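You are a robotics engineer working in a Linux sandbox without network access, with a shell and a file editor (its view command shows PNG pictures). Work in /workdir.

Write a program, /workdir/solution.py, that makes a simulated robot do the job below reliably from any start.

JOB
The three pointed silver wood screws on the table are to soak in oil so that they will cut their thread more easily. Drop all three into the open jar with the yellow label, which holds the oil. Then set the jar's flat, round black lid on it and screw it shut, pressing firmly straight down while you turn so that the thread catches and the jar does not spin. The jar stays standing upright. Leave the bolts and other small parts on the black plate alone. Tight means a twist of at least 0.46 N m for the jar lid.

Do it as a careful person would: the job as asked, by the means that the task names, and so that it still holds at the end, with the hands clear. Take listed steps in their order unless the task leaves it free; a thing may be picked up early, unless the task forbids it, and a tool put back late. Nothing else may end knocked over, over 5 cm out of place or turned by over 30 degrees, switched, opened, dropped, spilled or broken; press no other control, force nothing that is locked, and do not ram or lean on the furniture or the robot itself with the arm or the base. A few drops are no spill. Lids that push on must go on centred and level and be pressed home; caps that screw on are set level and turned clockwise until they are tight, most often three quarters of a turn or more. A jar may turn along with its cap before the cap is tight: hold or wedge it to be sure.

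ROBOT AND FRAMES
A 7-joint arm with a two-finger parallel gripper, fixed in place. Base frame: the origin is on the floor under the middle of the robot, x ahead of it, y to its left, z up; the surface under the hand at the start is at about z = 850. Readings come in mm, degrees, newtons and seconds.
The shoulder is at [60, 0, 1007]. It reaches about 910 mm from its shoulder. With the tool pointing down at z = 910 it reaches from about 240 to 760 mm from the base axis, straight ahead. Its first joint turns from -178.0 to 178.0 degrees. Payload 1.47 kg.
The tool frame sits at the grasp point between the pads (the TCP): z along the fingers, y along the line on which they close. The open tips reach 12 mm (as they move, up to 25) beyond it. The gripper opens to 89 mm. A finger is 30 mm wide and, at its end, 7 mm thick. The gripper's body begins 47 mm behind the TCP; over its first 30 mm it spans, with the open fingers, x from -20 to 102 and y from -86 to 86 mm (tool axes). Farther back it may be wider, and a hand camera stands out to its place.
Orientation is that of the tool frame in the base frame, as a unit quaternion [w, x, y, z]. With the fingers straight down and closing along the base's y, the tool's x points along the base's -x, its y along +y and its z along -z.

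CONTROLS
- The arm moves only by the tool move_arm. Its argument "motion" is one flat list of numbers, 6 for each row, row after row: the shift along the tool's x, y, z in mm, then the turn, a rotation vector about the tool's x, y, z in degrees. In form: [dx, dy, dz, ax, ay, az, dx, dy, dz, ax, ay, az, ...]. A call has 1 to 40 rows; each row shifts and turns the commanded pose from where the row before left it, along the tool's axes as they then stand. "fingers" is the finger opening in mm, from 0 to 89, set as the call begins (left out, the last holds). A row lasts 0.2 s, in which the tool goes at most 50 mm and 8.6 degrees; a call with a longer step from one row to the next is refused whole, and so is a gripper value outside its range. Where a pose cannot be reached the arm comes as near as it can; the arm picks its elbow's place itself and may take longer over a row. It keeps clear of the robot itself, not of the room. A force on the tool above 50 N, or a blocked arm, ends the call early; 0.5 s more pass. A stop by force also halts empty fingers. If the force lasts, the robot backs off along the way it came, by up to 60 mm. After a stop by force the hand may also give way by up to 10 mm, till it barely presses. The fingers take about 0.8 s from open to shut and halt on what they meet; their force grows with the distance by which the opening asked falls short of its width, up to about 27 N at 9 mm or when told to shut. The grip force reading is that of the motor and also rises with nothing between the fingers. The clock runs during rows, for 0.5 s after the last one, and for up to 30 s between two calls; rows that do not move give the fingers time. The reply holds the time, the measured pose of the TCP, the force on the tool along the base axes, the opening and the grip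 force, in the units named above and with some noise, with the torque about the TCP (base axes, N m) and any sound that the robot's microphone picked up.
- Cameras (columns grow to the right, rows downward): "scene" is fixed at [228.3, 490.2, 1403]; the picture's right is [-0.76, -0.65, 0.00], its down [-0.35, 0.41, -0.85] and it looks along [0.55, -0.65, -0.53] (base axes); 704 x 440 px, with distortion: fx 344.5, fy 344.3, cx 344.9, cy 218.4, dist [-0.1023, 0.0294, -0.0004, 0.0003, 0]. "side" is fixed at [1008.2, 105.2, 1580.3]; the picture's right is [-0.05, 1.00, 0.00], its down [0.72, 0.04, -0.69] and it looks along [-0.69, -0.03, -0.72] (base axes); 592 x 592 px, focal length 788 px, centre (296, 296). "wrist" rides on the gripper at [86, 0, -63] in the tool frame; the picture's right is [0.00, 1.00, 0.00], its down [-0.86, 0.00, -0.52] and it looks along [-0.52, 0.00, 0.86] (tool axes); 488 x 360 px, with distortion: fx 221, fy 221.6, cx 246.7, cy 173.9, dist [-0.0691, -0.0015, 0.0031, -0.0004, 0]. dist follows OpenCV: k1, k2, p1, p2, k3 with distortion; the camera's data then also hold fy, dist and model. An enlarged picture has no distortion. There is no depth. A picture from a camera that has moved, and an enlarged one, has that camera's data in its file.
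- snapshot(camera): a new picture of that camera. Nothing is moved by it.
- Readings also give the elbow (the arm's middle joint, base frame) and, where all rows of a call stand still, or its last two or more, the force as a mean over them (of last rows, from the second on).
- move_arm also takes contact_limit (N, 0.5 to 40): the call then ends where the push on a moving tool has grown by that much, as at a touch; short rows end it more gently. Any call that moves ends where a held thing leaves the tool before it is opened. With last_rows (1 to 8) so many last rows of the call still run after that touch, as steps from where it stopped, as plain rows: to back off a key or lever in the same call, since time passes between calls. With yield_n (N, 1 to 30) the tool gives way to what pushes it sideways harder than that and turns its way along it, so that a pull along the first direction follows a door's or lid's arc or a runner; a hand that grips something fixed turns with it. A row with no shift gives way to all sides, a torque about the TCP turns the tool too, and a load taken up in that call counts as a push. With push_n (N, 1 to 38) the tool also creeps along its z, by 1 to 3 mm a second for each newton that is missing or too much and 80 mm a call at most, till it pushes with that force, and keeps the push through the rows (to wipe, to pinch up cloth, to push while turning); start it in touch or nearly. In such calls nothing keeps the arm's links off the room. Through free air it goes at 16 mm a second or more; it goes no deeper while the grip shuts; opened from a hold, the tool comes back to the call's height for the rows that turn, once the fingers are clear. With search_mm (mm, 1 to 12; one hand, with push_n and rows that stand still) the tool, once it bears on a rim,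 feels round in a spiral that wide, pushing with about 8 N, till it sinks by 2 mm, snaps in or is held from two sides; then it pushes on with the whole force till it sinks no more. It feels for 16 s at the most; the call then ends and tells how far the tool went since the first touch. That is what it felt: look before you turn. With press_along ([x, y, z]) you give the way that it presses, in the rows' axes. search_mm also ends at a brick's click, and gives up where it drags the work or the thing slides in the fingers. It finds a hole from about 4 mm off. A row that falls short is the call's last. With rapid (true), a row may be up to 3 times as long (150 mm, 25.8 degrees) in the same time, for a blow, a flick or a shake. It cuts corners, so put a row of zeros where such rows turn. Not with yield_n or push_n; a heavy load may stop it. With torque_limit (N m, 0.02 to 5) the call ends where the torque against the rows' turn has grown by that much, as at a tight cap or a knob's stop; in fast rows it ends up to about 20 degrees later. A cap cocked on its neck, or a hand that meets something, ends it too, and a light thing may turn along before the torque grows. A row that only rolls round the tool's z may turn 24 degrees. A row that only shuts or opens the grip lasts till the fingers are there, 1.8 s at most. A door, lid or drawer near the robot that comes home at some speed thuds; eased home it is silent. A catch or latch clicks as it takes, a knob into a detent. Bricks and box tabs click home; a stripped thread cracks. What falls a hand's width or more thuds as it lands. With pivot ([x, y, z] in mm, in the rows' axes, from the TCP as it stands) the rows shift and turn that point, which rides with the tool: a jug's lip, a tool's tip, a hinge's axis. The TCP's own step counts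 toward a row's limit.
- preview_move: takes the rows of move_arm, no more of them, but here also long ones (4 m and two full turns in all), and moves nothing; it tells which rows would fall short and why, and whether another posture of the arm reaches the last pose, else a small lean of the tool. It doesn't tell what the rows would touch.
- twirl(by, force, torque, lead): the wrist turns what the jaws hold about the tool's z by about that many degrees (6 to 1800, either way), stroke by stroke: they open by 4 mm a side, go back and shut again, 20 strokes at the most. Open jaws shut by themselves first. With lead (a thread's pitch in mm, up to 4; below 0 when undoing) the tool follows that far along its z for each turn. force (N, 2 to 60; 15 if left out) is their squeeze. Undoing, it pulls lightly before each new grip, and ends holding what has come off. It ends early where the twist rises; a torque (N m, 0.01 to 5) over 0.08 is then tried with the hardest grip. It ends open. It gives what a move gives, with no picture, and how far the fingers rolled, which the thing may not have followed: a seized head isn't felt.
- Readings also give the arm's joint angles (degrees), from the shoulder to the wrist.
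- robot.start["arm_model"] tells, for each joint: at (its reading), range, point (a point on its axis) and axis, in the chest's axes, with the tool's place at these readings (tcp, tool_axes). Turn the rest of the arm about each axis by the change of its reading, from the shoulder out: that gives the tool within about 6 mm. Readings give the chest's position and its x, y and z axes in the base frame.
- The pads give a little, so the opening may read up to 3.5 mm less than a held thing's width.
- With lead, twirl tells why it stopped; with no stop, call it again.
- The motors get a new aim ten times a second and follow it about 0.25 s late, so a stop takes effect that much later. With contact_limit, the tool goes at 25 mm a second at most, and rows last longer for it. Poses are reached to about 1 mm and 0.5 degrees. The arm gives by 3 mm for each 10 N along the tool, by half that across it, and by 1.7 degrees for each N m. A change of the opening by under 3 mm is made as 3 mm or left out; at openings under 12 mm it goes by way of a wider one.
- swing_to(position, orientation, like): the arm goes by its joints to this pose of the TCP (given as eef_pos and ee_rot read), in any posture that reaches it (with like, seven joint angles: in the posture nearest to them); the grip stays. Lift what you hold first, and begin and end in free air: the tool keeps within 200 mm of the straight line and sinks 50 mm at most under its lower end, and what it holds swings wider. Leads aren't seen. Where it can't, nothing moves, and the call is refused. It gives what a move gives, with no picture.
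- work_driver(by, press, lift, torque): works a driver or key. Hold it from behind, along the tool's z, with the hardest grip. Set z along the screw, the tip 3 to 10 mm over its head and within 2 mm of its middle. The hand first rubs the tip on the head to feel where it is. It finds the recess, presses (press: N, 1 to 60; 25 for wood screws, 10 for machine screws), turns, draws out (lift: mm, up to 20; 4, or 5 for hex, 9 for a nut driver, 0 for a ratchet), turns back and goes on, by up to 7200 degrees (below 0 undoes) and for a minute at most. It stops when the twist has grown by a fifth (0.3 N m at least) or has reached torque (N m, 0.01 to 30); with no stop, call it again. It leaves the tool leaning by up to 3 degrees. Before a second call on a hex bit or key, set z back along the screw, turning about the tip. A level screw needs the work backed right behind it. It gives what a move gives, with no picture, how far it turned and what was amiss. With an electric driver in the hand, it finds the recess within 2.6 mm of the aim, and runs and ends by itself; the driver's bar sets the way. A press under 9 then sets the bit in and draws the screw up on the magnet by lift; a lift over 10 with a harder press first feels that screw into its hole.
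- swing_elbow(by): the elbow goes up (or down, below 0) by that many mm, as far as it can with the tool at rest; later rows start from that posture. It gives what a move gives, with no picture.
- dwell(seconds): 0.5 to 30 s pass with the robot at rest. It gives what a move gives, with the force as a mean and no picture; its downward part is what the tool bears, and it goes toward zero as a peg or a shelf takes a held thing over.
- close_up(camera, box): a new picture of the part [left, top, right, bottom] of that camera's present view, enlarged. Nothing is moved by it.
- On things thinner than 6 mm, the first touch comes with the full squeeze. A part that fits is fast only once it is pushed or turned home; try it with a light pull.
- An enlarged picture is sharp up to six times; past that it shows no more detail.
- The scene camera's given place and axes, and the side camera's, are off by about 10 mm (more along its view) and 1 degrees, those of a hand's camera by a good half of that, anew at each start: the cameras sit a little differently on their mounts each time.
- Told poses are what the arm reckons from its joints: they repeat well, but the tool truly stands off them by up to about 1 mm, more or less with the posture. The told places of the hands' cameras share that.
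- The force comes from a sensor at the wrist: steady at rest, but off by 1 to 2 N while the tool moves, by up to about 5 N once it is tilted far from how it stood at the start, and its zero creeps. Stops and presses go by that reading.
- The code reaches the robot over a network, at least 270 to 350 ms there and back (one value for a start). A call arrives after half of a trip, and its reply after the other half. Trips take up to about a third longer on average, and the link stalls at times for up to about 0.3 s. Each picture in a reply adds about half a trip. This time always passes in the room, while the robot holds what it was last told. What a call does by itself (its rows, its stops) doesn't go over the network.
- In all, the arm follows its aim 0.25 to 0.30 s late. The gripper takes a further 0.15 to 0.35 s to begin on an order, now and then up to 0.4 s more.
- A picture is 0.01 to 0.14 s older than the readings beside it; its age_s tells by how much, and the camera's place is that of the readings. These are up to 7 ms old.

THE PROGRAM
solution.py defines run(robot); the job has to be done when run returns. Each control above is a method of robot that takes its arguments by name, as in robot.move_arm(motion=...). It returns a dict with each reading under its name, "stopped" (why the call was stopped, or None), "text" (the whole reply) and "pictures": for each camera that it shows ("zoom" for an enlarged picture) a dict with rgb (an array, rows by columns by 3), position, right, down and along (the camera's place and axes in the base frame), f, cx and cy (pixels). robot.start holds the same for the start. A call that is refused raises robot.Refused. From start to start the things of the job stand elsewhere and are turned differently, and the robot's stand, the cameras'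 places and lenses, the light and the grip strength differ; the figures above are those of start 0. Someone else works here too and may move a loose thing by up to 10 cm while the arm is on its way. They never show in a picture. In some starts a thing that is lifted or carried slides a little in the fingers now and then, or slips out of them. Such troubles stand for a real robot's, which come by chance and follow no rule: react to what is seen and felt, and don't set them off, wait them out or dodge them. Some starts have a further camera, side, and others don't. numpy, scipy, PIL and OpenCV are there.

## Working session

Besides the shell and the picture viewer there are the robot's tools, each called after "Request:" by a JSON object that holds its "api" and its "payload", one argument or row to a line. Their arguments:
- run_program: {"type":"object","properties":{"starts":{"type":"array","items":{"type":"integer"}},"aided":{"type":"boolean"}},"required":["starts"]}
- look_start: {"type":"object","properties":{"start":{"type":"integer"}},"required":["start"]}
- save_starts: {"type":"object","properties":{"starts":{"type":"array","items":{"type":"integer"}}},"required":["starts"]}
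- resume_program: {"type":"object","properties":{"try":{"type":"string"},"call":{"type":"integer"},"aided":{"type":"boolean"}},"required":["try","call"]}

Start 0 reads:
time: 0.0
eef_pos: [390.3, -30.7, 1192.0]
ee_rot: [0.0, 0.0, 1.0, 0.0]
wrist_force: [0.0, 0.0, 0.0]
ft_torque: [0.0, 0.0, 0.0]
gripper_width: 88.8
gripper_force: 0.0
joint angles: [-86.4, -43.5, 42.5, 99.4, 30.3, 112.5, 139.8]
elbow: [84.0, 175.9, 1246.0]
chest position: [-0.1, 0.1, 1007.0]
chest axes: [[1.0, 0.0004, 0.0], [-0.0004, 1.0, 0.0], [0.0, 0.0, 1.0]]
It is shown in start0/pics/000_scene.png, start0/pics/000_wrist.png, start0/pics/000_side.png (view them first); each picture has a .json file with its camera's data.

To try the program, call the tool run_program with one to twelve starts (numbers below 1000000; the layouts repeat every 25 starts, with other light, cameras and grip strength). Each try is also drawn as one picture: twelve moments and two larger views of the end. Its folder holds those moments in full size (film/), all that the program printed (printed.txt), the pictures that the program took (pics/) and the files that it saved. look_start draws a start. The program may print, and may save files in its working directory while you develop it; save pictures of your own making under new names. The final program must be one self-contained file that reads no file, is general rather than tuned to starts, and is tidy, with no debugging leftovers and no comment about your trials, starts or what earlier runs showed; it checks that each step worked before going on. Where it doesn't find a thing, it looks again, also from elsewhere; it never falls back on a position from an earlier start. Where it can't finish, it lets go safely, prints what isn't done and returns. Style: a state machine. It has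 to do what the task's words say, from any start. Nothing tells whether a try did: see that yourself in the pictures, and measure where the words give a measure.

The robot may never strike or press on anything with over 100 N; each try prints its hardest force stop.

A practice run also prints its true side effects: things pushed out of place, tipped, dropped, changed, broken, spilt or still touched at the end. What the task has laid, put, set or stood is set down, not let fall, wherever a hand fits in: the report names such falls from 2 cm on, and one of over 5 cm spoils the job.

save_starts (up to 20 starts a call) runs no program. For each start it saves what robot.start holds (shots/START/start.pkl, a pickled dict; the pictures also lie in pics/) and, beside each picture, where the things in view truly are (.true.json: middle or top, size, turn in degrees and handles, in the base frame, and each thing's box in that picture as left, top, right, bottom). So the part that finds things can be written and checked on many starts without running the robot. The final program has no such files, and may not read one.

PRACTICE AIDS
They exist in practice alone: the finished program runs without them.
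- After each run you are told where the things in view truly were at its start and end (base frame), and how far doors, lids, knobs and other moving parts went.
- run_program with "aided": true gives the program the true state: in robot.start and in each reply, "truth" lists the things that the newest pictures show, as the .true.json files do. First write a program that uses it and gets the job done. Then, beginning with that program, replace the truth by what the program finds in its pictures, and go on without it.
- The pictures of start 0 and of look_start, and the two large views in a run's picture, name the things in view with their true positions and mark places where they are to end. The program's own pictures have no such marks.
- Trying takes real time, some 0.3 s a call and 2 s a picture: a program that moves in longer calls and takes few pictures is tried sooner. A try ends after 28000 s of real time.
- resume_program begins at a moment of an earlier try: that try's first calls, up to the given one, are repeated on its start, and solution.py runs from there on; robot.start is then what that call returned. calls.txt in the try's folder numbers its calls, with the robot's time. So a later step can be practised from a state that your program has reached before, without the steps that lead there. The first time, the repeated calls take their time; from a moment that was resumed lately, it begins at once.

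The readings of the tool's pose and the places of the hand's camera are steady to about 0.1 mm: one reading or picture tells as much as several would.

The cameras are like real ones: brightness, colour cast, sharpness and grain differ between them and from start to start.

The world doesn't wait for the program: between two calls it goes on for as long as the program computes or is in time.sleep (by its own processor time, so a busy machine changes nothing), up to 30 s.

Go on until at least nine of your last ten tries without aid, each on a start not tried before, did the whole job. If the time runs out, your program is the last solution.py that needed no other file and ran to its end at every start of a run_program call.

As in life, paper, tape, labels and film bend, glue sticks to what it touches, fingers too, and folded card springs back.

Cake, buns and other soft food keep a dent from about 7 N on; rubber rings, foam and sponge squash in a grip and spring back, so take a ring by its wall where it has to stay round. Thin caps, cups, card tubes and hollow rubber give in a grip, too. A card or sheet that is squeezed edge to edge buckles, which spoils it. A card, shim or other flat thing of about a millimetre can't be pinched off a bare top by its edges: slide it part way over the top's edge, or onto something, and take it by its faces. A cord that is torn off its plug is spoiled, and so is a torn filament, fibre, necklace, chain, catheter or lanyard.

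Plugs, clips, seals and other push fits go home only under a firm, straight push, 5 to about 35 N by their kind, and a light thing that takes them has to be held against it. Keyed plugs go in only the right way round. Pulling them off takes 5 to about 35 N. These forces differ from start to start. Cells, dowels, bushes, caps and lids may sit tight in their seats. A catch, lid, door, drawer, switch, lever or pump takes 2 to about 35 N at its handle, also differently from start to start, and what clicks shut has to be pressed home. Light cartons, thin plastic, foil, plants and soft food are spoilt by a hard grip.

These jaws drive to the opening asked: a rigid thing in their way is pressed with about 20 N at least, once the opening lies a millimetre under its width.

```bash
cd /workdir; ls -laR . | head -50; cat start0/pics/*.json; nproc; python3 -c "import cv2, scipy, numpy; print(cv2.__version__, scipy.__version__, numpy.__version__)"; pip list 2>/dev/null | head -60
```

```text
.:
total 16
drwxr-xr-x  4 agent agent 4096 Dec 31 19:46 .
drwxr-xr-x 22 root  root  4096 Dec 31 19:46 ..
drwxr-xr-x  2 agent agent 4096 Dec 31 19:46 pics
drwxr-xr-x  3 agent agent 4096 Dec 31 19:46 start0

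./pics:
total 8
drwxr-xr-x 2 agent agent 4096 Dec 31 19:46 .
drwxr-xr-x 4 agent agent 4096 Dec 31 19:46 ..

./start0:
total 12
drwxr-xr-x 3 agent agent 4096 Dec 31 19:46 .
drwxr-xr-x 4 agent agent 4096 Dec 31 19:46 ..
drwxr-xr-x 2 agent agent 4096 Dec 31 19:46 pics

./start0/pics:
total 1228
drwxr-xr-x 2 agent agent   4096 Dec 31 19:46 .
drwxr-xr-x 3 agent agent   4096 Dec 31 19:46 ..
-rw-r--r-- 1 agent agent    275 Jan  1  1970 000_scene.json
-rw-r--r-- 1 agent agent 462332 Jan  1  1970 000_scene.png
-rw-r--r-- 1 agent agent    197 Jan  1  1970 000_side.json
-rw-r--r-- 1 agent agent 521048 Jan  1  1970 000_side.png
-rw-r--r-- 1 agent agent    272 Jan  1  1970 000_wrist.json
-rw-r--r-- 1 agent agent 245779 Jan  1  1970 000_wrist.png
{"position": [228.3, 490.2, 1403.0], "right": [-0.763, -0.6464, 0.0], "down": [-0.3451, 0.4074, -0.8455], "along": [0.5466, -0.6452, -0.5339], "f": 344.5, "cx": 344.9, "cy": 218.4, "fy": 344.3, "dist": [-0.1023, 0.0294, -0.0004, 0.0003, 0], "model": "radial", "age_s": 0.043}{"position": [1008.2, 105.2, 1580.3], "right": [-0.0504, 0.9987, 0.0], "down": [0.7196, 0.0363, -0.6934], "along": [-0.6925, -0.0349, -0.7205], "f": 788.3, "cx": 296.0, "cy": 296.0, "age_s": 0.047}{"position": [304.8, -30.7, 1255.2], "right": [-0.0023, 1.0, -0.0004], "down": [0.855, 0.0022, 0.5187], "along": [0.5187, 0.0009, -0.855], "f": 221.0, "cx": 246.7, "cy": 173.9, "fy": 221.6, "dist": [-0.0691, -0.0015, 0.0031, -0.0004, 0], "model": "radial", "age_s": 0.038}2
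4.12.0 1.16.1 2.3.5
```

View /workdir/start0/pics/000_scene.png

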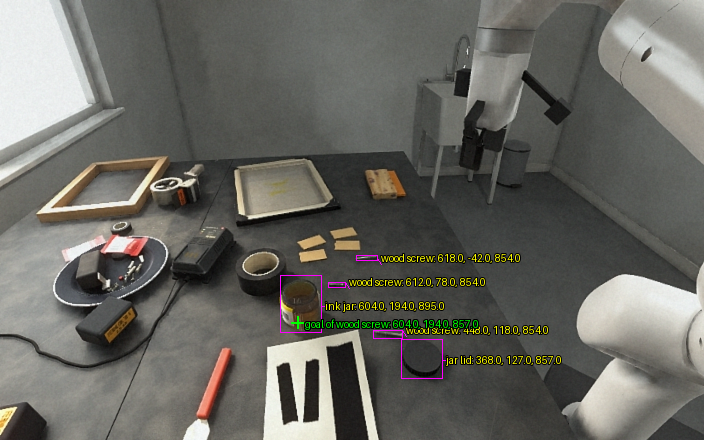

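View /workdir/start0/pics/000_wrist.png

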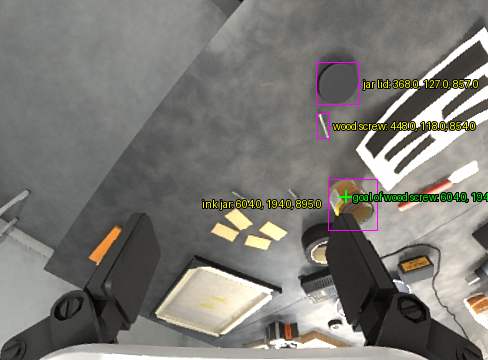

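View /workdir/start0/pics/000_side.png

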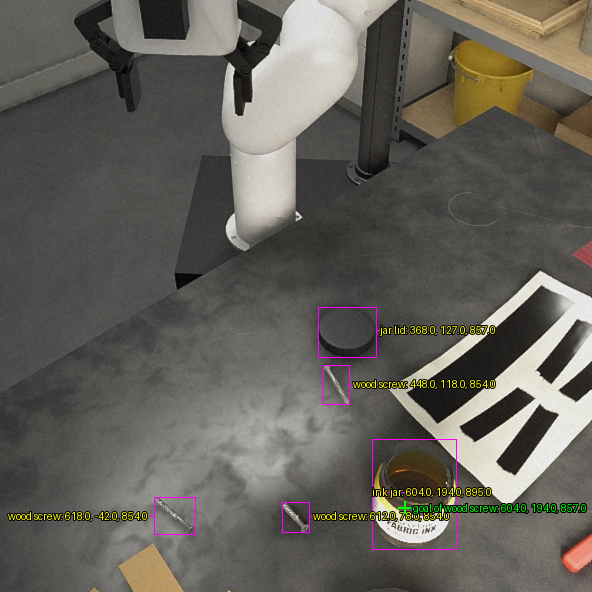

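Request:
{"api": "save_starts", "payload": {
  "starts": [0,1,2,3,4,5,6,7,8,9,10,11,12,13,14]
}}

```text
shots/0: start.pkl, pics/000_scene.true.json, pics/000_wrist.true.json, pics/000_side.true.json
shots/1: start.pkl, pics/000_scene.true.json, pics/000_wrist.true.json, pics/000_side.true.json
shots/2: start.pkl, pics/000_scene.true.json, pics/000_wrist.true.json, pics/000_side.true.json
shots/3: start.pkl, pics/000_scene.true.json, pics/000_wrist.true.json, pics/000_side.true.json
shots/4: start.pkl, pics/000_scene.true.json, pics/000_wrist.true.json, pics/000_side.true.json
shots/5: start.pkl, pics/000_scene.true.json, pics/000_wrist.true.json, pics/000_side.true.json
shots/6: start.pkl, pics/000_scene.true.json, pics/000_wrist.true.json, pics/000_side.true.json
shots/7: start.pkl, pics/000_scene.true.json, pics/000_wrist.true.json, pics/000_side.true.json
shots/8: start.pkl, pics/000_scene.true.json, pics/000_wrist.true.json, pics/000_side.true.json
shots/9: start.pkl, pics/000_scene.true.json, pics/000_wrist.true.json, pics/000_side.true.json
shots/10: start.pkl, pics/000_scene.true.json, pics/000_wrist.true.json, pics/000_side.true.json
shots/11: start.pkl, pics/000_scene.true.json, pics/000_wrist.true.json, pics/000_side.true.json
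shots/12: start.pkl, pics/000_scene.true.json, pics/000_wrist.true.json, pics/000_side.true.json
shots/13: start.pkl, pics/000_scene.true.json, pics/000_wrist.true.json, pics/000_side.true.json
shots/14: start.pkl, pics/000_scene.true.json, pics/000_wrist.true.json, pics/000_side.true.json
```

```bash
cd /workdir; ls shots/0/pics; cat shots/0/pics/000_scene.true.json; echo; python3 -c "
import pickle
d=pickle.load(open('shots/0/start.pkl','rb'))
for k,v in d.items():
    if k=='pictures':
        for c,p in v.items(): print(c,{a:(b if a!='rgb' else b.shape) for a,b in p.items()})
    else: print(k,repr(v))
"
python3 - <<'E'
import json,pickle
for s in range(15):
    d=pickle.load(open(f'shots/{s}/start.pkl','rb'))
    print(s,d['eef_pos'],d['ee_rot'],{c:(p['rgb'].shape,p['position'],p['f']) for c,p in d['pictures'].items()})
    seen={}
    for c in ['scene','side','wrist']:
        t=json.load(open(f'shots/{s}/pics/000_{c}.true.json'))
        for o in (t if isinstance(t,list) else t.get('things',t)):
            seen[json.dumps({k:v for k,v in o.items() if k!='box'})]=1
    for k in seen: print('   ',k)
E
```

```text
000_scene.json
000_scene.png
000_scene.true.json
000_side.json
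000_side.png
000_side.true.json
000_wrist.json
000_wrist.png
000_wrist.true.json
{"time_s": 0.0, "things": [{"name": "wood screw", "centre": [618.0, -42.0, 854.0], "size": [55.0, 8.0, 9.0], "yaw": -128.0, "tilt": 2, "foot_top_z": [848.0, 859.0], "box": [356, 255, 377, 260]}, {"name": "ink jar", "centre": [604.0, 194.0, 895.0], "size": [76.0, 76.0, 90.0], "yaw": 85.0, "tilt": 0, "foot_top_z": [850.0, 940.0], "box": [280, 275, 321, 332]}, {"name": "wood screw", "centre": [448.0, 118.0, 854.0], "size": [56.0, 8.0, 9.0], "yaw": 28.0, "tilt": 2, "foot_top_z": [848.0, 859.0], "box": [373, 330, 402, 338]}, {"name": "wood screw", "centre": [612.0, 78.0, 854.0], "size": [38.0, 8.0, 9.0], "yaw": -138.0, "tilt": 3, "foot_top_z": [848.0, 859.0], "box": [328, 282, 345, 287]}, {"name": "jar lid", "centre": [368.0, 127.0, 857.0], "size": [69.0, 68.0, 15.0], "yaw": -45.0, "tilt": 0, "foot_top_z": [850.0, 865.0], "box": [401, 339, 442, 378]}]}
stopped None
text 'time: 0.0\neef_pos: [390.3, -30.7, 1192.0]\nee_rot: [0.0, 0.0, 1.0, 0.0]\nwrist_force: [0.0, 0.0, 0.0]\nft_torque: [0.0, 0.0, 0.0]\ngripper_width: 88.8\ngripper_force: 0.0\njoint angles: [-86.4, -43.5, 42.5, 99.4, 30.3, 112.5, 139.8]\nelbow: [84.0, 175.9, 1246.0]\nchest position: [-0.1, 0.1, 1007.0]\nchest axes: [[1.0, 0.0004, 0.0], [-0.0004, 1.0, 0.0], [0.0, 0.0, 1.0]]'
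time 0.0
eef_pos [390.3, -30.7, 1192.0]
ee_rot [0.0, 0.0, 1.0, 0.0]
wrist_force [0.0, 0.0, 0.0]
ft_torque [0.0, 0.0, 0.0]
gripper_width 88.8
gripper_force 0.0
joint angles [-86.4, -43.5, 42.5, 99.4, 30.3, 112.5, 139.8]
elbow [84.0, 175.9, 1246.0]
chest position [-0.1, 0.1, 1007.0]
chest axes [[1.0, 0.0004, 0.0], [-0.0004, 1.0, 0.0], [0.0, 0.0, 1.0]]
scene {'position': array([ 228.3,  490.2, 1403. ]), 'right': array([-0.763 , -0.6464,  0.    ]), 'down': array([-0.3451,  0.4074, -0.8455]), 'along': array([ 0.5466, -0.6452, -0.5339]), 'f': 344.5, 'cx': 344.9, 'cy': 218.4, 'fy': 344.3, 'dist': array([-0.1023,  0.0294, -0.0004,  0.0003,  0.    ]), 'model': 'radial', 'age_s': 0.043, 'rgb': (440, 704, 3)}
wrist {'position': array([ 304.8,  -30.7, 1255.2]), 'right': array([-2.3e-03,  1.0e+00, -4.0e-04]), 'down': array([0.855 , 0.0022, 0.5187]), 'along': array([ 0.5187,  0.0009, -0.855 ]), 'f': 221.0, 'cx': 246.7, 'cy': 173.9, 'fy': 221.6, 'dist': array([-0.0691, -0.0015,  0.0031, -0.0004,  0.    ]), 'model': 'radial', 'age_s': 0.038, 'rgb': (360, 488, 3)}
side {'position': array([1008.2,  105.2, 1580.3]), 'right': array([-0.0504,  0.9987,  0.    ]), 'down': array([ 0.7196,  0.0363, -0.6934]), 'along': array([-0.6925, -0.0349, -0.7205]), 'f': 788.3, 'cx': 296.0, 'cy': 296.0, 'age_s': 0.047, 'rgb': (592, 592, 3)}
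arm_model {'at': [-86.4, -43.55, 42.54, 99.41, 30.32, 112.46, 139.82], 'range': [[-175.0, 175.0], [-116.0, 118.0], [-175.0, 175.0], [-3.0, 181.0], [-175.0, 175.0], [-95.0, 178.0], [-175.0, 175.0]], 'point': [[60.0, 0.0, 0.0], [60.0, 0.0, 0.0], [47.3, 201.5, 212.4], [84.5, 175.7, 239.0], [331.9, 17.8, 431.8], [331.9, 17.8, 431.8], [390.1, -31.2, 334.8]], 'axis': [[0.0, 0.0, 1.0], [0.998, 0.0628, 0.0], [-0.0433, 0.6876, 0.7248], [0.7046, 0.5353, -0.4658], [0.7058, -0.5964, 0.3824], [0.6451, 0.7641, 0.0008], [0.0007, 0.0005, -1.0]], 'slides': [False, False, False, False, False, False, False], 'tcp': [390.2, -31.1, 185.0], 'tool_axes': [[-1.0, -0.0001, -0.0007], [-0.0001, 1.0, 0.0005], [0.0007, 0.0005, -1.0]]}
0 [390.3, -30.7, 1192.0] [0.0, 0.0, 1.0, 0.0] {'scene': ((440, 704, 3), array([ 228.3,  490.2, 1403. ]), 344.5), 'wrist': ((360, 488, 3), array([ 304.8,  -30.7, 1255.2]), 221.0), 'side': ((592, 592, 3), array([1008.2,  105.2, 1580.3]), 788.3)}
    {"name": "wood screw", "centre": [618.0, -42.0, 854.0], "size": [55.0, 8.0, 9.0], "yaw": -128.0, "tilt": 2, "foot_top_z": [848.0, 859.0]}
    {"name": "ink jar", "centre": [604.0, 194.0, 895.0], "size": [76.0, 76.0, 90.0], "yaw": 85.0, "tilt": 0, "foot_top_z": [850.0, 940.0]}
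    {"name": "wood screw", "centre": [448.0, 118.0, 854.0], "size": [56.0, 8.0, 9.0], "yaw": 28.0, "tilt": 2, "foot_top_z": [848.0, 859.0]}
    {"name": "wood screw", "centre": [612.0, 78.0, 854.0], "size": [38.0, 8.0, 9.0], "yaw": -138.0, "tilt": 3, "foot_top_z": [848.0, 859.0]}
    {"name": "jar lid", "centre": [368.0, 127.0, 857.0], "size": [69.0, 68.0, 15.0], "yaw": -45.0, "tilt": 0, "foot_top_z": [850.0, 865.0]}
1 [391.4, -2.3, 1160.8] [0.0, 0.0, 1.0, 0.0] {'scene': ((440, 704, 3), array([  58.6,  641.2, 1562.3]), 408.8), 'wrist': ((360, 488, 3), array([ 305.8,   -1.8, 1224.1]), 221.0), 'side': ((592, 592, 3), array([ 310.6,  563.1, 1665.2]), 651.2)}
    {"name": "wood screw", "centre": [379.0, 233.0, 854.0], "size": [55.0, 8.0, 9.0], "yaw": -140.0, "tilt": 2, "foot_top_z": [848.0, 859.0]}
    {"name": "ink jar", "centre": [597.0, 197.0, 895.0], "size": [76.0, 76.0, 90.0], "yaw": -100.0, "tilt": 0, "foot_top_z": [850.0, 940.0]}
    {"name": "wood screw", "centre": [619.0, -14.0, 854.0], "size": [56.0, 8.0, 9.0], "yaw": -93.0, "tilt": 2, "foot_top_z": [848.0, 859.0]}
    {"name": "wood screw", "centre": [482.0, 66.0, 854.0], "size": [38.0, 8.0, 9.0], "yaw": -122.0, "tilt": 3, "foot_top_z": [848.0, 859.0]}
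    {"name": "jar lid", "centre": [438.0, 198.0, 857.0], "size": [69.0, 68.0, 15.0], "yaw": -45.0, "tilt": 0, "foot_top_z": [850.0, 865.0]}
2 [462.8, -124.4, 1165.2] [0.001, 0.0, 1.0, -0.001] {'scene': ((440, 704, 3), array([  59.6,  641.8, 1402.7]), 388.6), 'wrist': ((360, 488, 3), array([ 375.6, -125. , 1228.2]), 221.0), 'side': ((592, 592, 3), array([ 237.3,  512.1, 1656.4]), 706.1)}
    {"name": "wood screw", "centre": [480.0, 2.0, 854.0], "size": [55.0, 8.0, 9.0], "yaw": 35.0, "tilt": 2, "foot_top_z": [848.0, 859.0]}
    {"name": "ink jar", "centre": [613.0, 18.0, 895.0], "size": [76.0, 76.0, 90.0], "yaw": -14.0, "tilt": 0, "foot_top_z": [850.0, 940.0]}
    {"name": "wood screw", "centre": [425.0, -129.0, 854.0], "size": [56.0, 8.0, 9.0], "yaw": 2.0, "tilt": 2, "foot_top_z": [848.0, 859.0]}
    {"name": "wood screw", "centre": [581.0, -122.0, 854.0], "size": [38.0, 8.0, 9.0], "yaw": -148.0, "tilt": 3, "foot_top_z": [848.0, 859.0]}
    {"name": "cardboard spacer", "centre": [687.0, -51.0, 852.0], "size": [38.0, 64.0, 4.0], "yaw": -51.0, "tilt": 0, "foot_top_z": [850.0, 854.0]}
    {"name": "jar lid", "centre": [368.0, 127.0, 857.0], "size": [69.0, 68.0, 15.0], "yaw": -45.0, "tilt": 0, "foot_top_z": [850.0, 865.0]}
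    {"name": "cardboard spacer", "centre": [730.0, -87.0, 852.0], "size": [38.0, 64.0, 4.0], "yaw": -33.0, "tilt": 0, "foot_top_z": [850.0, 854.0]}
    {"name": "cardboard spacer", "centre": [727.0, 37.0, 852.0], "size": [38.0, 64.0, 4.0], "yaw": -37.0, "tilt": 0, "foot_top_z": [850.0, 854.0]}
3 [391.3, -30.3, 1220.4] [0.001, 0.0, 1.0, -0.001] {'scene': ((440, 704, 3), array([ 227.1, -489.2, 1563.2]), 401.6), 'wrist': ((360, 488, 3), array([ 304.4,  -29.9, 1283.5]), 221.0), 'side': ((592, 592, 3), array([ 663.2,  612.9, 1652.7]), 791.7)}
    {"name": "wood screw", "centre": [344.0, 98.0, 854.0], "size": [55.0, 8.0, 9.0], "yaw": -152.0, "tilt": 2, "foot_top_z": [848.0, 859.0]}
    {"name": "ink jar", "centre": [620.0, 179.0, 895.0], "size": [76.0, 76.0, 90.0], "yaw": 118.0, "tilt": 0, "foot_top_z": [850.0, 940.0]}
    {"name": "wood screw", "centre": [715.0, 152.0, 854.0], "size": [56.0, 8.0, 9.0], "yaw": -89.0, "tilt": 2, "foot_top_z": [848.0, 859.0]}
    {"name": "wood screw", "centre": [486.0, 90.0, 854.0], "size": [38.0, 8.0, 9.0], "yaw": -162.0, "tilt": 3, "foot_top_z": [848.0, 859.0]}
    {"name": "jar lid", "centre": [403.0, 163.0, 857.0], "size": [69.0, 68.0, 15.0], "yaw": -45.0, "tilt": 0, "foot_top_z": [850.0, 865.0]}
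4 [374.7, -167.1, 1163.4] [0.0, 0.0, 1.0, 0.0] {'scene': ((440, 704, 3), array([ 227.1,  637.1, 1407.5]), 359.0), 'wrist': ((360, 488, 3), array([ 288. , -167.7, 1226.4]), 221.0), 'side': ((592, 592, 3), array([1054. ,  212. , 1609.6]), 701.2)}
    {"name": "wood screw", "centre": [452.0, -85.0, 854.0], "size": [55.0, 8.0, 9.0], "yaw": 95.0, "tilt": 2, "foot_top_z": [848.0, 859.0]}
    {"name": "ink jar", "centre": [663.0, 106.0, 895.0], "size": [76.0, 76.0, 90.0], "yaw": 87.0, "tilt": 0, "foot_top_z": [850.0, 940.0]}
    {"name": "wood screw", "centre": [390.0, 43.0, 854.0], "size": [56.0, 8.0, 9.0], "yaw": -89.0, "tilt": 2, "foot_top_z": [848.0, 859.0]}
    {"name": "wood screw", "centre": [742.0, -196.0, 854.0], "size": [38.0, 8.0, 9.0], "yaw": 70.0, "tilt": 3, "foot_top_z": [848.0, 859.0]}
    {"name": "jar lid", "centre": [438.0, 127.0, 857.0], "size": [69.0, 68.0, 15.0], "yaw": -45.0, "tilt": 0, "foot_top_z": [850.0, 865.0]}
5 [391.8, 246.3, 1218.0] [0.0, 0.0, 1.0, 0.0] {'scene': ((440, 704, 3), array([ 225.1, -488. , 1403.4]), 385.4), 'wrist': ((360, 488, 3), array([ 305.6,  247. , 1280.9]), 221.0), 'side': ((592, 592, 3), array([1142.9,  259.8, 1447.8]), 774.2)}
    {"name": "wood screw", "centre": [542.0, -108.0, 854.0], "size": [55.0, 8.0, 9.0], "yaw": -94.0, "tilt": 2, "foot_top_z": [848.0, 859.0]}
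    {"name": "ink jar", "centre": [698.0, 105.0, 895.0], "size": [76.0, 76.0, 90.0], "yaw": 153.0, "tilt": 0, "foot_top_z": [850.0, 940.0]}
    {"name": "wood screw", "centre": [538.0, -220.0, 854.0], "size": [56.0, 8.0, 9.0], "yaw": 151.0, "tilt": 2, "foot_top_z": [848.0, 859.0]}
    {"name": "wood screw", "centre": [484.0, -28.0, 854.0], "size": [38.0, 8.0, 9.0], "yaw": 137.0, "tilt": 3, "foot_top_z": [848.0, 859.0]}
    {"name": "long tape strip", "centre": [462.0, 300.0, 857.0], "corners": [[580.0, 225.0, 874.0], [377.0, 411.0, 864.0], [344.0, 377.0, 860.0], [547.0, 191.0, 883.0]], "top_z": 883.0, "own_corners": [[344.0, 377.0, 860.0], [547.0, 191.0, 883.0], [580.0, 225.0, 874.0], [377.0, 411.0, 864.0]], "lies_open": 1.0}
    {"name": "jar lid", "centre": [438.0, 127.0, 857.0], "size": [69.0, 68.0, 15.0], "yaw": -45.0, "tilt": 0, "foot_top_z": [850.0, 865.0]}
    {"name": "release paper", "centre": [495.0, 333.0, 859.0], "corners": [[666.0, 290.0, 862.0], [443.0, 494.0, 887.0], [324.0, 375.0, 863.0], [548.0, 172.0, 893.0]], "top_z": 893.0, "own_corners": [[324.0, 375.0, 863.0], [548.0, 172.0, 893.0], [666.0, 290.0, 862.0], [443.0, 494.0, 887.0]], "lies_open": 1.0}
    {"name": "short tape strip", "centre": [451.0, 387.0, 854.0], "corners": [[501.0, 362.0, 851.0], [415.0, 429.0, 865.0], [400.0, 411.0, 861.0], [486.0, 344.0, 852.0]], "top_z": 865.0, "own_corners": [[400.0, 411.0, 861.0], [486.0, 344.0, 852.0], [501.0, 362.0, 851.0], [415.0, 429.0, 865.0]], "lies_open": 1.0}
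    {"name": "short tape strip", "centre": [549.0, 295.0, 855.0], "corners": [[521.0, 343.0, 852.0], [503.0, 327.0, 851.0], [576.0, 247.0, 866.0], [594.0, 263.0, 863.0]], "top_z": 866.0, "own_corners": [[503.0, 327.0, 851.0], [576.0, 247.0, 866.0], [594.0, 263.0, 863.0], [521.0, 343.0, 852.0]], "lies_open": 1.0}
    {"name": "short tape strip", "centre": [481.0, 416.0, 856.0], "corners": [[453.0, 462.0, 871.0], [435.0, 447.0, 868.0], [509.0, 368.0, 851.0], [526.0, 385.0, 851.0]], "top_z": 871.0, "own_corners": [[435.0, 447.0, 868.0], [509.0, 368.0, 851.0], [526.0, 385.0, 851.0], [453.0, 462.0, 871.0]], "lies_open": 1.0}
    {"name": "short tape strip", "centre": [578.0, 324.0, 852.0], "corners": [[630.0, 302.0, 857.0], [541.0, 366.0, 852.0], [527.0, 347.0, 852.0], [616.0, 283.0, 860.0]], "top_z": 860.0, "own_corners": [[527.0, 347.0, 852.0], [616.0, 283.0, 860.0], [630.0, 302.0, 857.0], [541.0, 366.0, 852.0]], "lies_open": 1.0}
6 [388.6, 46.2, 1194.1] [-0.001, 0.0, 1.0, 0.0] {'scene': ((440, 704, 3), array([ 222.2,  635.6, 1407.2]), 375.3), 'wrist': ((360, 488, 3), array([ 302.1,   46.6, 1257.2]), 221.0), 'side': ((592, 592, 3), array([ 831.5, -330.8, 1655.7]), 764.3)}
    {"name": "wood screw", "centre": [367.0, 49.0, 854.0], "size": [55.0, 8.0, 9.0], "yaw": 102.0, "tilt": 2, "foot_top_z": [848.0, 859.0]}
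    {"name": "ink jar", "centre": [718.0, 39.0, 895.0], "size": [76.0, 76.0, 90.0], "yaw": 83.0, "tilt": 0, "foot_top_z": [850.0, 940.0]}
    {"name": "wood screw", "centre": [478.0, -107.0, 853.0], "size": [56.0, 8.0, 9.0], "yaw": -5.0, "tilt": 30, "foot_top_z": [847.0, 859.0]}
    {"name": "wood screw", "centre": [571.0, 41.0, 854.0], "size": [38.0, 8.0, 9.0], "yaw": 32.0, "tilt": 3, "foot_top_z": [848.0, 859.0]}
    {"name": "jar lid", "centre": [509.0, 127.0, 857.0], "size": [69.0, 68.0, 15.0], "yaw": -45.0, "tilt": 0, "foot_top_z": [850.0, 865.0]}
    {"name": "long tape strip", "centre": [532.0, 300.0, 857.0], "corners": [[650.0, 225.0, 874.0], [447.0, 411.0, 864.0], [414.0, 377.0, 860.0], [617.0, 192.0, 883.0]], "top_z": 883.0, "own_corners": [[414.0, 377.0, 860.0], [617.0, 192.0, 883.0], [650.0, 225.0, 874.0], [447.0, 411.0, 864.0]], "lies_open": 1.0}
7 [318.5, -33.5, 1235.0] [0.0, 0.0, 1.0, 0.0] {'scene': ((440, 704, 3), array([  61.4,  496.4, 1561.8]), 350.4), 'wrist': ((360, 488, 3), array([ 231.8,  -33.3, 1297.8]), 221.0), 'side': ((592, 592, 3), array([ 762.1, -653.1, 1549.8]), 652.1)}
    {"name": "wood screw", "centre": [456.0, 255.0, 854.0], "size": [55.0, 8.0, 9.0], "yaw": -44.0, "tilt": 2, "foot_top_z": [848.0, 859.0]}
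    {"name": "ink jar", "centre": [676.0, 70.0, 895.0], "size": [76.0, 76.0, 90.0], "yaw": -100.0, "tilt": 0, "foot_top_z": [850.0, 940.0]}
    {"name": "wood screw", "centre": [596.0, -107.0, 854.0], "size": [56.0, 8.0, 9.0], "yaw": -118.0, "tilt": 2, "foot_top_z": [848.0, 859.0]}
    {"name": "wood screw", "centre": [747.0, -259.0, 854.0], "size": [38.0, 8.0, 9.0], "yaw": -85.0, "tilt": 3, "foot_top_z": [848.0, 859.0]}
8 [304.9, 97.9, 1231.6] [0.0, 0.0, 1.0, 0.0] {'scene': ((440, 704, 3), array([  52.7,  637.4, 1403.3]), 396.3), 'wrist': ((360, 488, 3), array([ 218.3,   97.2, 1294.6]), 221.0), 'side': ((592, 592, 3), array([ 737. , -438.9, 1722.8]), 619.7)}
    {"name": "wood screw", "centre": [442.0, -51.0, 854.0], "size": [55.0, 8.0, 9.0], "yaw": 69.0, "tilt": 2, "foot_top_z": [848.0, 859.0]}
    {"name": "ink jar", "centre": [627.0, 90.0, 895.0], "size": [76.0, 76.0, 90.0], "yaw": 68.0, "tilt": 0, "foot_top_z": [850.0, 940.0]}
    {"name": "wood screw", "centre": [719.0, -189.0, 854.0], "size": [56.0, 8.0, 9.0], "yaw": -45.0, "tilt": 2, "foot_top_z": [848.0, 859.0]}
    {"name": "wood screw", "centre": [489.0, -255.0, 854.0], "size": [38.0, 8.0, 9.0], "yaw": -125.0, "tilt": 3, "foot_top_z": [848.0, 859.0]}
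    {"name": "jar lid", "centre": [438.0, 57.0, 857.0], "size": [69.0, 68.0, 15.0], "yaw": -45.0, "tilt": 0, "foot_top_z": [850.0, 865.0]}
    {"name": "long tape strip", "centre": [462.0, 229.0, 857.0], "corners": [[580.0, 154.0, 874.0], [376.0, 341.0, 864.0], [343.0, 306.0, 860.0], [546.0, 121.0, 883.0]], "top_z": 883.0, "own_corners": [[343.0, 306.0, 860.0], [546.0, 121.0, 883.0], [580.0, 154.0, 874.0], [376.0, 341.0, 864.0]], "lies_open": 1.0}
9 [305.1, 98.2, 1167.6] [0.0, 0.0, 1.0, 0.0] {'scene': ((440, 704, 3), array([  60.6, -640.2, 1406.8]), 319.0), 'wrist': ((360, 488, 3), array([ 217.3,   98.4, 1229.9]), 221.0), 'side': ((592, 592, 3), array([1066.7, -411.7, 1667.5]), 601.7)}
    {"name": "wood screw", "centre": [341.0, 9.0, 854.0], "size": [55.0, 8.0, 9.0], "yaw": 28.0, "tilt": 2, "foot_top_z": [848.0, 859.0]}
    {"name": "ink jar", "centre": [616.0, 158.0, 895.0], "size": [76.0, 76.0, 90.0], "yaw": 68.0, "tilt": 0, "foot_top_z": [850.0, 940.0]}
    {"name": "wood screw", "centre": [727.0, 46.0, 854.0], "size": [56.0, 8.0, 9.0], "yaw": 11.0, "tilt": 2, "foot_top_z": [848.0, 859.0]}
    {"name": "wood screw", "centre": [736.0, -358.0, 854.0], "size": [38.0, 8.0, 9.0], "yaw": -92.0, "tilt": 3, "foot_top_z": [848.0, 859.0]}
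    {"name": "jar lid", "centre": [403.0, 92.0, 857.0], "size": [69.0, 68.0, 15.0], "yaw": -45.0, "tilt": 0, "foot_top_z": [850.0, 865.0]}
    {"name": "long tape strip", "centre": [426.0, 265.0, 857.0], "corners": [[544.0, 189.0, 874.0], [341.0, 376.0, 864.0], [308.0, 341.0, 860.0], [511.0, 156.0, 883.0]], "top_z": 883.0, "own_corners": [[308.0, 341.0, 860.0], [511.0, 156.0, 883.0], [544.0, 189.0, 874.0], [341.0, 376.0, 864.0]], "lies_open": 1.0}
    {"name": "release paper", "centre": [460.0, 298.0, 859.0], "corners": [[631.0, 255.0, 862.0], [407.0, 459.0, 887.0], [289.0, 340.0, 863.0], [513.0, 137.0, 893.0]], "top_z": 893.0, "own_corners": [[289.0, 340.0, 863.0], [513.0, 137.0, 893.0], [631.0, 255.0, 862.0], [407.0, 459.0, 887.0]], "lies_open": 1.0}
    {"name": "short tape strip", "centre": [513.0, 260.0, 855.0], "corners": [[485.0, 308.0, 852.0], [468.0, 292.0, 851.0], [541.0, 212.0, 866.0], [559.0, 228.0, 863.0]], "top_z": 866.0, "own_corners": [[468.0, 292.0, 851.0], [541.0, 212.0, 866.0], [559.0, 228.0, 863.0], [485.0, 308.0, 852.0]], "lies_open": 1.0}
    {"name": "short tape strip", "centre": [415.0, 351.0, 854.0], "corners": [[466.0, 327.0, 851.0], [380.0, 394.0, 865.0], [365.0, 375.0, 861.0], [451.0, 308.0, 852.0]], "top_z": 865.0, "own_corners": [[365.0, 375.0, 861.0], [451.0, 308.0, 852.0], [466.0, 327.0, 851.0], [380.0, 394.0, 865.0]], "lies_open": 1.0}
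    {"name": "short tape strip", "centre": [543.0, 289.0, 852.0], "corners": [[594.0, 267.0, 857.0], [505.0, 331.0, 852.0], [491.0, 312.0, 852.0], [580.0, 248.0, 860.0]], "top_z": 860.0, "own_corners": [[491.0, 312.0, 852.0], [580.0, 248.0, 860.0], [594.0, 267.0, 857.0], [505.0, 331.0, 852.0]], "lies_open": 1.0}
    {"name": "short tape strip", "centre": [445.0, 381.0, 856.0], "corners": [[417.0, 427.0, 871.0], [399.0, 411.0, 868.0], [473.0, 333.0, 851.0], [491.0, 349.0, 851.0]], "top_z": 871.0, "own_corners": [[399.0, 411.0, 868.0], [473.0, 333.0, 851.0], [491.0, 349.0, 851.0], [417.0, 427.0, 871.0]], "lies_open": 1.0}
10 [369.7, 17.7, 1225.7] [0.0, -0.001, 1.0, 0.0] {'scene': ((440, 704, 3), array([ 229. ,  638.7, 1406.7]), 328.7), 'wrist': ((360, 488, 3), array([ 283.7,   18.3, 1288.7]), 221.0), 'side': ((592, 592, 3), array([ 632.8, -476.6, 1735.3]), 649.1)}
    {"name": "wood screw", "centre": [464.0, -130.0, 854.0], "size": [55.0, 8.0, 9.0], "yaw": 21.0, "tilt": 2, "foot_top_z": [848.0, 859.0]}
    {"name": "ink jar", "centre": [641.0, 109.0, 895.0], "size": [76.0, 76.0, 90.0], "yaw": -69.0, "tilt": 0, "foot_top_z": [850.0, 940.0]}
    {"name": "wood screw", "centre": [646.0, -154.0, 854.0], "size": [56.0, 8.0, 9.0], "yaw": 58.0, "tilt": 2, "foot_top_z": [848.0, 859.0]}
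    {"name": "wood screw", "centre": [673.0, -272.0, 854.0], "size": [38.0, 8.0, 9.0], "yaw": 71.0, "tilt": 3, "foot_top_z": [848.0, 859.0]}
    {"name": "jar lid", "centre": [368.0, 127.0, 857.0], "size": [69.0, 68.0, 15.0], "yaw": -45.0, "tilt": 0, "foot_top_z": [850.0, 865.0]}
11 [375.5, 255.8, 1187.3] [0.001, -0.001, 1.0, -0.001] {'scene': ((440, 704, 3), array([ 218.7,  641.6, 1558.6]), 338.7), 'wrist': ((360, 488, 3), array([ 289.4,  256.4, 1250.4]), 221.0), 'side': ((592, 592, 3), array([ 738.2, -411.1, 1690.6]), 629.5)}
    {"name": "wood screw", "centre": [635.0, -116.0, 854.0], "size": [55.0, 8.0, 9.0], "yaw": -72.0, "tilt": 2, "foot_top_z": [848.0, 859.0]}
    {"name": "ink jar", "centre": [680.0, 49.0, 895.0], "size": [76.0, 76.0, 90.0], "yaw": -2.0, "tilt": 0, "foot_top_z": [850.0, 940.0]}
    {"name": "wood screw", "centre": [679.0, -167.0, 854.0], "size": [56.0, 8.0, 9.0], "yaw": -74.0, "tilt": 2, "foot_top_z": [848.0, 859.0]}
    {"name": "wood screw", "centre": [450.0, -110.0, 854.0], "size": [38.0, 8.0, 9.0], "yaw": -170.0, "tilt": 3, "foot_top_z": [848.0, 859.0]}
    {"name": "long tape strip", "centre": [462.0, 300.0, 857.0], "corners": [[580.0, 225.0, 874.0], [376.0, 411.0, 864.0], [343.0, 377.0, 860.0], [546.0, 192.0, 883.0]], "top_z": 883.0, "own_corners": [[343.0, 377.0, 860.0], [546.0, 192.0, 883.0], [580.0, 225.0, 874.0], [376.0, 411.0, 864.0]], "lies_open": 1.0}
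    {"name": "jar lid", "centre": [438.0, 127.0, 857.0], "size": [69.0, 68.0, 15.0], "yaw": -45.0, "tilt": 0, "foot_top_z": [850.0, 865.0]}
    {"name": "release paper", "centre": [495.0, 333.0, 859.0], "corners": [[666.0, 291.0, 862.0], [442.0, 494.0, 887.0], [324.0, 375.0, 863.0], [548.0, 172.0, 893.0]], "top_z": 893.0, "own_corners": [[324.0, 375.0, 863.0], [548.0, 172.0, 893.0], [666.0, 291.0, 862.0], [442.0, 494.0, 887.0]], "lies_open": 1.0}
    {"name": "short tape strip", "centre": [451.0, 387.0, 854.0], "corners": [[501.0, 363.0, 851.0], [415.0, 429.0, 865.0], [400.0, 411.0, 861.0], [486.0, 344.0, 852.0]], "top_z": 865.0, "own_corners": [[400.0, 411.0, 861.0], [486.0, 344.0, 852.0], [501.0, 363.0, 851.0], [415.0, 429.0, 865.0]], "lies_open": 1.0}
    {"name": "short tape strip", "centre": [549.0, 295.0, 855.0], "corners": [[521.0, 343.0, 852.0], [503.0, 327.0, 851.0], [576.0, 248.0, 866.0], [594.0, 263.0, 863.0]], "top_z": 866.0, "own_corners": [[503.0, 327.0, 851.0], [576.0, 248.0, 866.0], [594.0, 263.0, 863.0], [521.0, 343.0, 852.0]], "lies_open": 1.0}
    {"name": "short tape strip", "centre": [480.0, 416.0, 856.0], "corners": [[453.0, 462.0, 871.0], [435.0, 447.0, 868.0], [509.0, 368.0, 851.0], [526.0, 385.0, 851.0]], "top_z": 871.0, "own_corners": [[435.0, 447.0, 868.0], [509.0, 368.0, 851.0], [526.0, 385.0, 851.0], [453.0, 462.0, 871.0]], "lies_open": 1.0}
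    {"name": "short tape strip", "centre": [578.0, 325.0, 852.0], "corners": [[630.0, 302.0, 857.0], [541.0, 366.0, 852.0], [527.0, 347.0, 852.0], [615.0, 283.0, 860.0]], "top_z": 860.0, "own_corners": [[527.0, 347.0, 852.0], [615.0, 283.0, 860.0], [630.0, 302.0, 857.0], [541.0, 366.0, 852.0]], "lies_open": 1.0}
12 [401.8, 229.7, 1248.5] [0.0, 0.0, 1.0, 0.0] {'scene': ((440, 704, 3), array([ 221.1,  642.8, 1557.7]), 300.8), 'wrist': ((360, 488, 3), array([ 316.4,  229.5, 1311.7]), 221.0), 'side': ((592, 592, 3), array([  17.1,  824.6, 1691.6]), 584.7)}
    {"name": "wood screw", "centre": [93.0, 444.0, 854.0], "size": [55.0, 8.0, 9.0], "yaw": 93.0, "tilt": 2, "foot_top_z": [848.0, 859.0]}
    {"name": "ink jar", "centre": [413.0, 549.0, 895.0], "size": [76.0, 76.0, 90.0], "yaw": 82.0, "tilt": 0, "foot_top_z": [850.0, 940.0]}
    {"name": "wood screw", "centre": [410.0, 260.0, 854.0], "size": [56.0, 8.0, 9.0], "yaw": 55.0, "tilt": 2, "foot_top_z": [848.0, 859.0]}
    {"name": "wood screw", "centre": [559.0, 335.0, 854.0], "size": [38.0, 8.0, 9.0], "yaw": -54.0, "tilt": 3, "foot_top_z": [848.0, 859.0]}
13 [374.9, 114.1, 1244.7] [0.0, 0.0, 1.0, 0.0] {'scene': ((440, 704, 3), array([ 232. ,  643.6, 1404.3]), 344.2), 'wrist': ((360, 488, 3), array([ 289.2,  114.4, 1308.1]), 221.0), 'side': ((592, 592, 3), array([1128.6,   -9.4, 1497.3]), 663.3)}
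    {"name": "wood screw", "centre": [472.0, -114.0, 854.0], "size": [55.0, 8.0, 9.0], "yaw": -56.0, "tilt": 2, "foot_top_z": [848.0, 859.0]}
    {"name": "ink jar", "centre": [707.0, -49.0, 895.0], "size": [76.0, 76.0, 90.0], "yaw": -1.0, "tilt": 0, "foot_top_z": [850.0, 940.0]}
    {"name": "wood screw", "centre": [694.0, 164.0, 854.0], "size": [56.0, 8.0, 9.0], "yaw": -54.0, "tilt": 2, "foot_top_z": [848.0, 859.0]}
    {"name": "wood screw", "centre": [513.0, -103.0, 854.0], "size": [38.0, 8.0, 9.0], "yaw": 151.0, "tilt": 3, "foot_top_z": [848.0, 859.0]}
    {"name": "jar lid", "centre": [474.0, 92.0, 857.0], "size": [69.0, 68.0, 15.0], "yaw": -45.0, "tilt": 0, "foot_top_z": [850.0, 865.0]}
    {"name": "long tape strip", "centre": [497.0, 265.0, 857.0], "corners": [[615.0, 190.0, 874.0], [412.0, 376.0, 864.0], [379.0, 341.0, 860.0], [582.0, 156.0, 883.0]], "top_z": 883.0, "own_corners": [[379.0, 341.0, 860.0], [582.0, 156.0, 883.0], [615.0, 190.0, 874.0], [412.0, 376.0, 864.0]], "lies_open": 1.0}
14 [293.4, 129.7, 1195.1] [0.001, 0.0, 1.0, 0.0] {'scene': ((440, 704, 3), array([  47. , -489.2, 1560.8]), 264.7), 'wrist': ((360, 488, 3), array([ 206.8,  130.4, 1258. ]), 221.0), 'side': ((592, 592, 3), array([ 588.7, -467.4, 1682.2]), 588.7)}
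    {"name": "wood screw", "centre": [474.0, 70.0, 854.0], "size": [55.0, 8.0, 9.0], "yaw": 139.0, "tilt": 2, "foot_top_z": [848.0, 859.0]}
    {"name": "ink jar", "centre": [626.0, 231.0, 895.0], "size": [76.0, 76.0, 90.0], "yaw": -160.0, "tilt": 0, "foot_top_z": [850.0, 940.0]}
    {"name": "wood screw", "centre": [568.0, -240.0, 854.0], "size": [56.0, 8.0, 9.0], "yaw": 109.0, "tilt": 2, "foot_top_z": [848.0, 859.0]}
    {"name": "wood screw", "centre": [627.0, 71.0, 854.0], "size": [38.0, 8.0, 9.0], "yaw": 2.0, "tilt": 3, "foot_top_z": [848.0, 859.0]}
    {"name": "jar lid", "centre": [368.0, 127.0, 857.0], "size": [69.0, 68.0, 15.0], "yaw": -45.0, "tilt": 0, "foot_top_z": [850.0, 865.0]}
    {"name": "long tape strip", "centre": [391.0, 300.0, 857.0], "corners": [[509.0, 225.0, 874.0], [306.0, 411.0, 864.0], [273.0, 377.0, 860.0], [476.0, 191.0, 883.0]], "top_z": 883.0, "own_corners": [[273.0, 377.0, 860.0], [476.0, 191.0, 883.0], [509.0, 225.0, 874.0], [306.0, 411.0, 864.0]], "lies_open": 1.0}
    {"name": "release paper", "centre": [424.0, 333.0, 859.0], "corners": [[595.0, 290.0, 862.0], [372.0, 494.0, 887.0], [254.0, 375.0, 863.0], [478.0, 172.0, 893.0]], "top_z": 893.0, "own_corners": [[254.0, 375.0, 863.0], [478.0, 172.0, 893.0], [595.0, 290.0, 862.0], [372.0, 494.0, 887.0]], "lies_open": 1.0}
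    {"name": "short tape strip", "centre": [478.0, 295.0, 855.0], "corners": [[450.0, 343.0, 852.0], [432.0, 327.0, 851.0], [506.0, 247.0, 866.0], [524.0, 263.0, 863.0]], "top_z": 866.0, "own_corners": [[432.0, 327.0, 851.0], [506.0, 247.0, 866.0], [524.0, 263.0, 863.0], [450.0, 343.0, 852.0]], "lies_open": 1.0}
    {"name": "short tape strip", "centre": [380.0, 387.0, 854.0], "corners": [[431.0, 362.0, 851.0], [345.0, 429.0, 865.0], [330.0, 411.0, 861.0], [416.0, 344.0, 852.0]], "top_z": 865.0, "own_corners": [[330.0, 411.0, 861.0], [416.0, 344.0, 852.0], [431.0, 362.0, 851.0], [345.0, 429.0, 865.0]], "lies_open": 1.0}
    {"name": "short tape strip", "centre": [508.0, 324.0, 852.0], "corners": [[559.0, 302.0, 857.0], [470.0, 366.0, 852.0], [456.0, 347.0, 852.0], [545.0, 283.0, 860.0]], "top_z": 860.0, "own_corners": [[456.0, 347.0, 852.0], [545.0, 283.0, 860.0], [559.0, 302.0, 857.0], [470.0, 366.0, 852.0]], "lies_open": 1.0}
```

```bash
cd /workdir; mkdir -p dev; python3 - <<'E'
import cv2, numpy as np
for name,ss in [('a',range(0,6)),('b',range(6,12)),('c',range(12,15))]:
    ims=[cv2.imread(f'shots/{s}/pics/000_scene.png') for s in ss]
    while len(ims)<6: ims.append(np.zeros_like(ims[0]))
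    cv2.imwrite(f'dev/scene_{name}.png',np.vstack([np.hstack(ims[i:i+2]) for i in (0,2,4)]))
ims=[cv2.imread(f'shots/{s}/pics/000_wrist.png') for s in range(15)]
cv2.imwrite('dev/wrist_a.png',np.vstack([np.hstack(ims[i:i+3]) for i in range(0,15,3)]))
E
```

```text
(no output)
```

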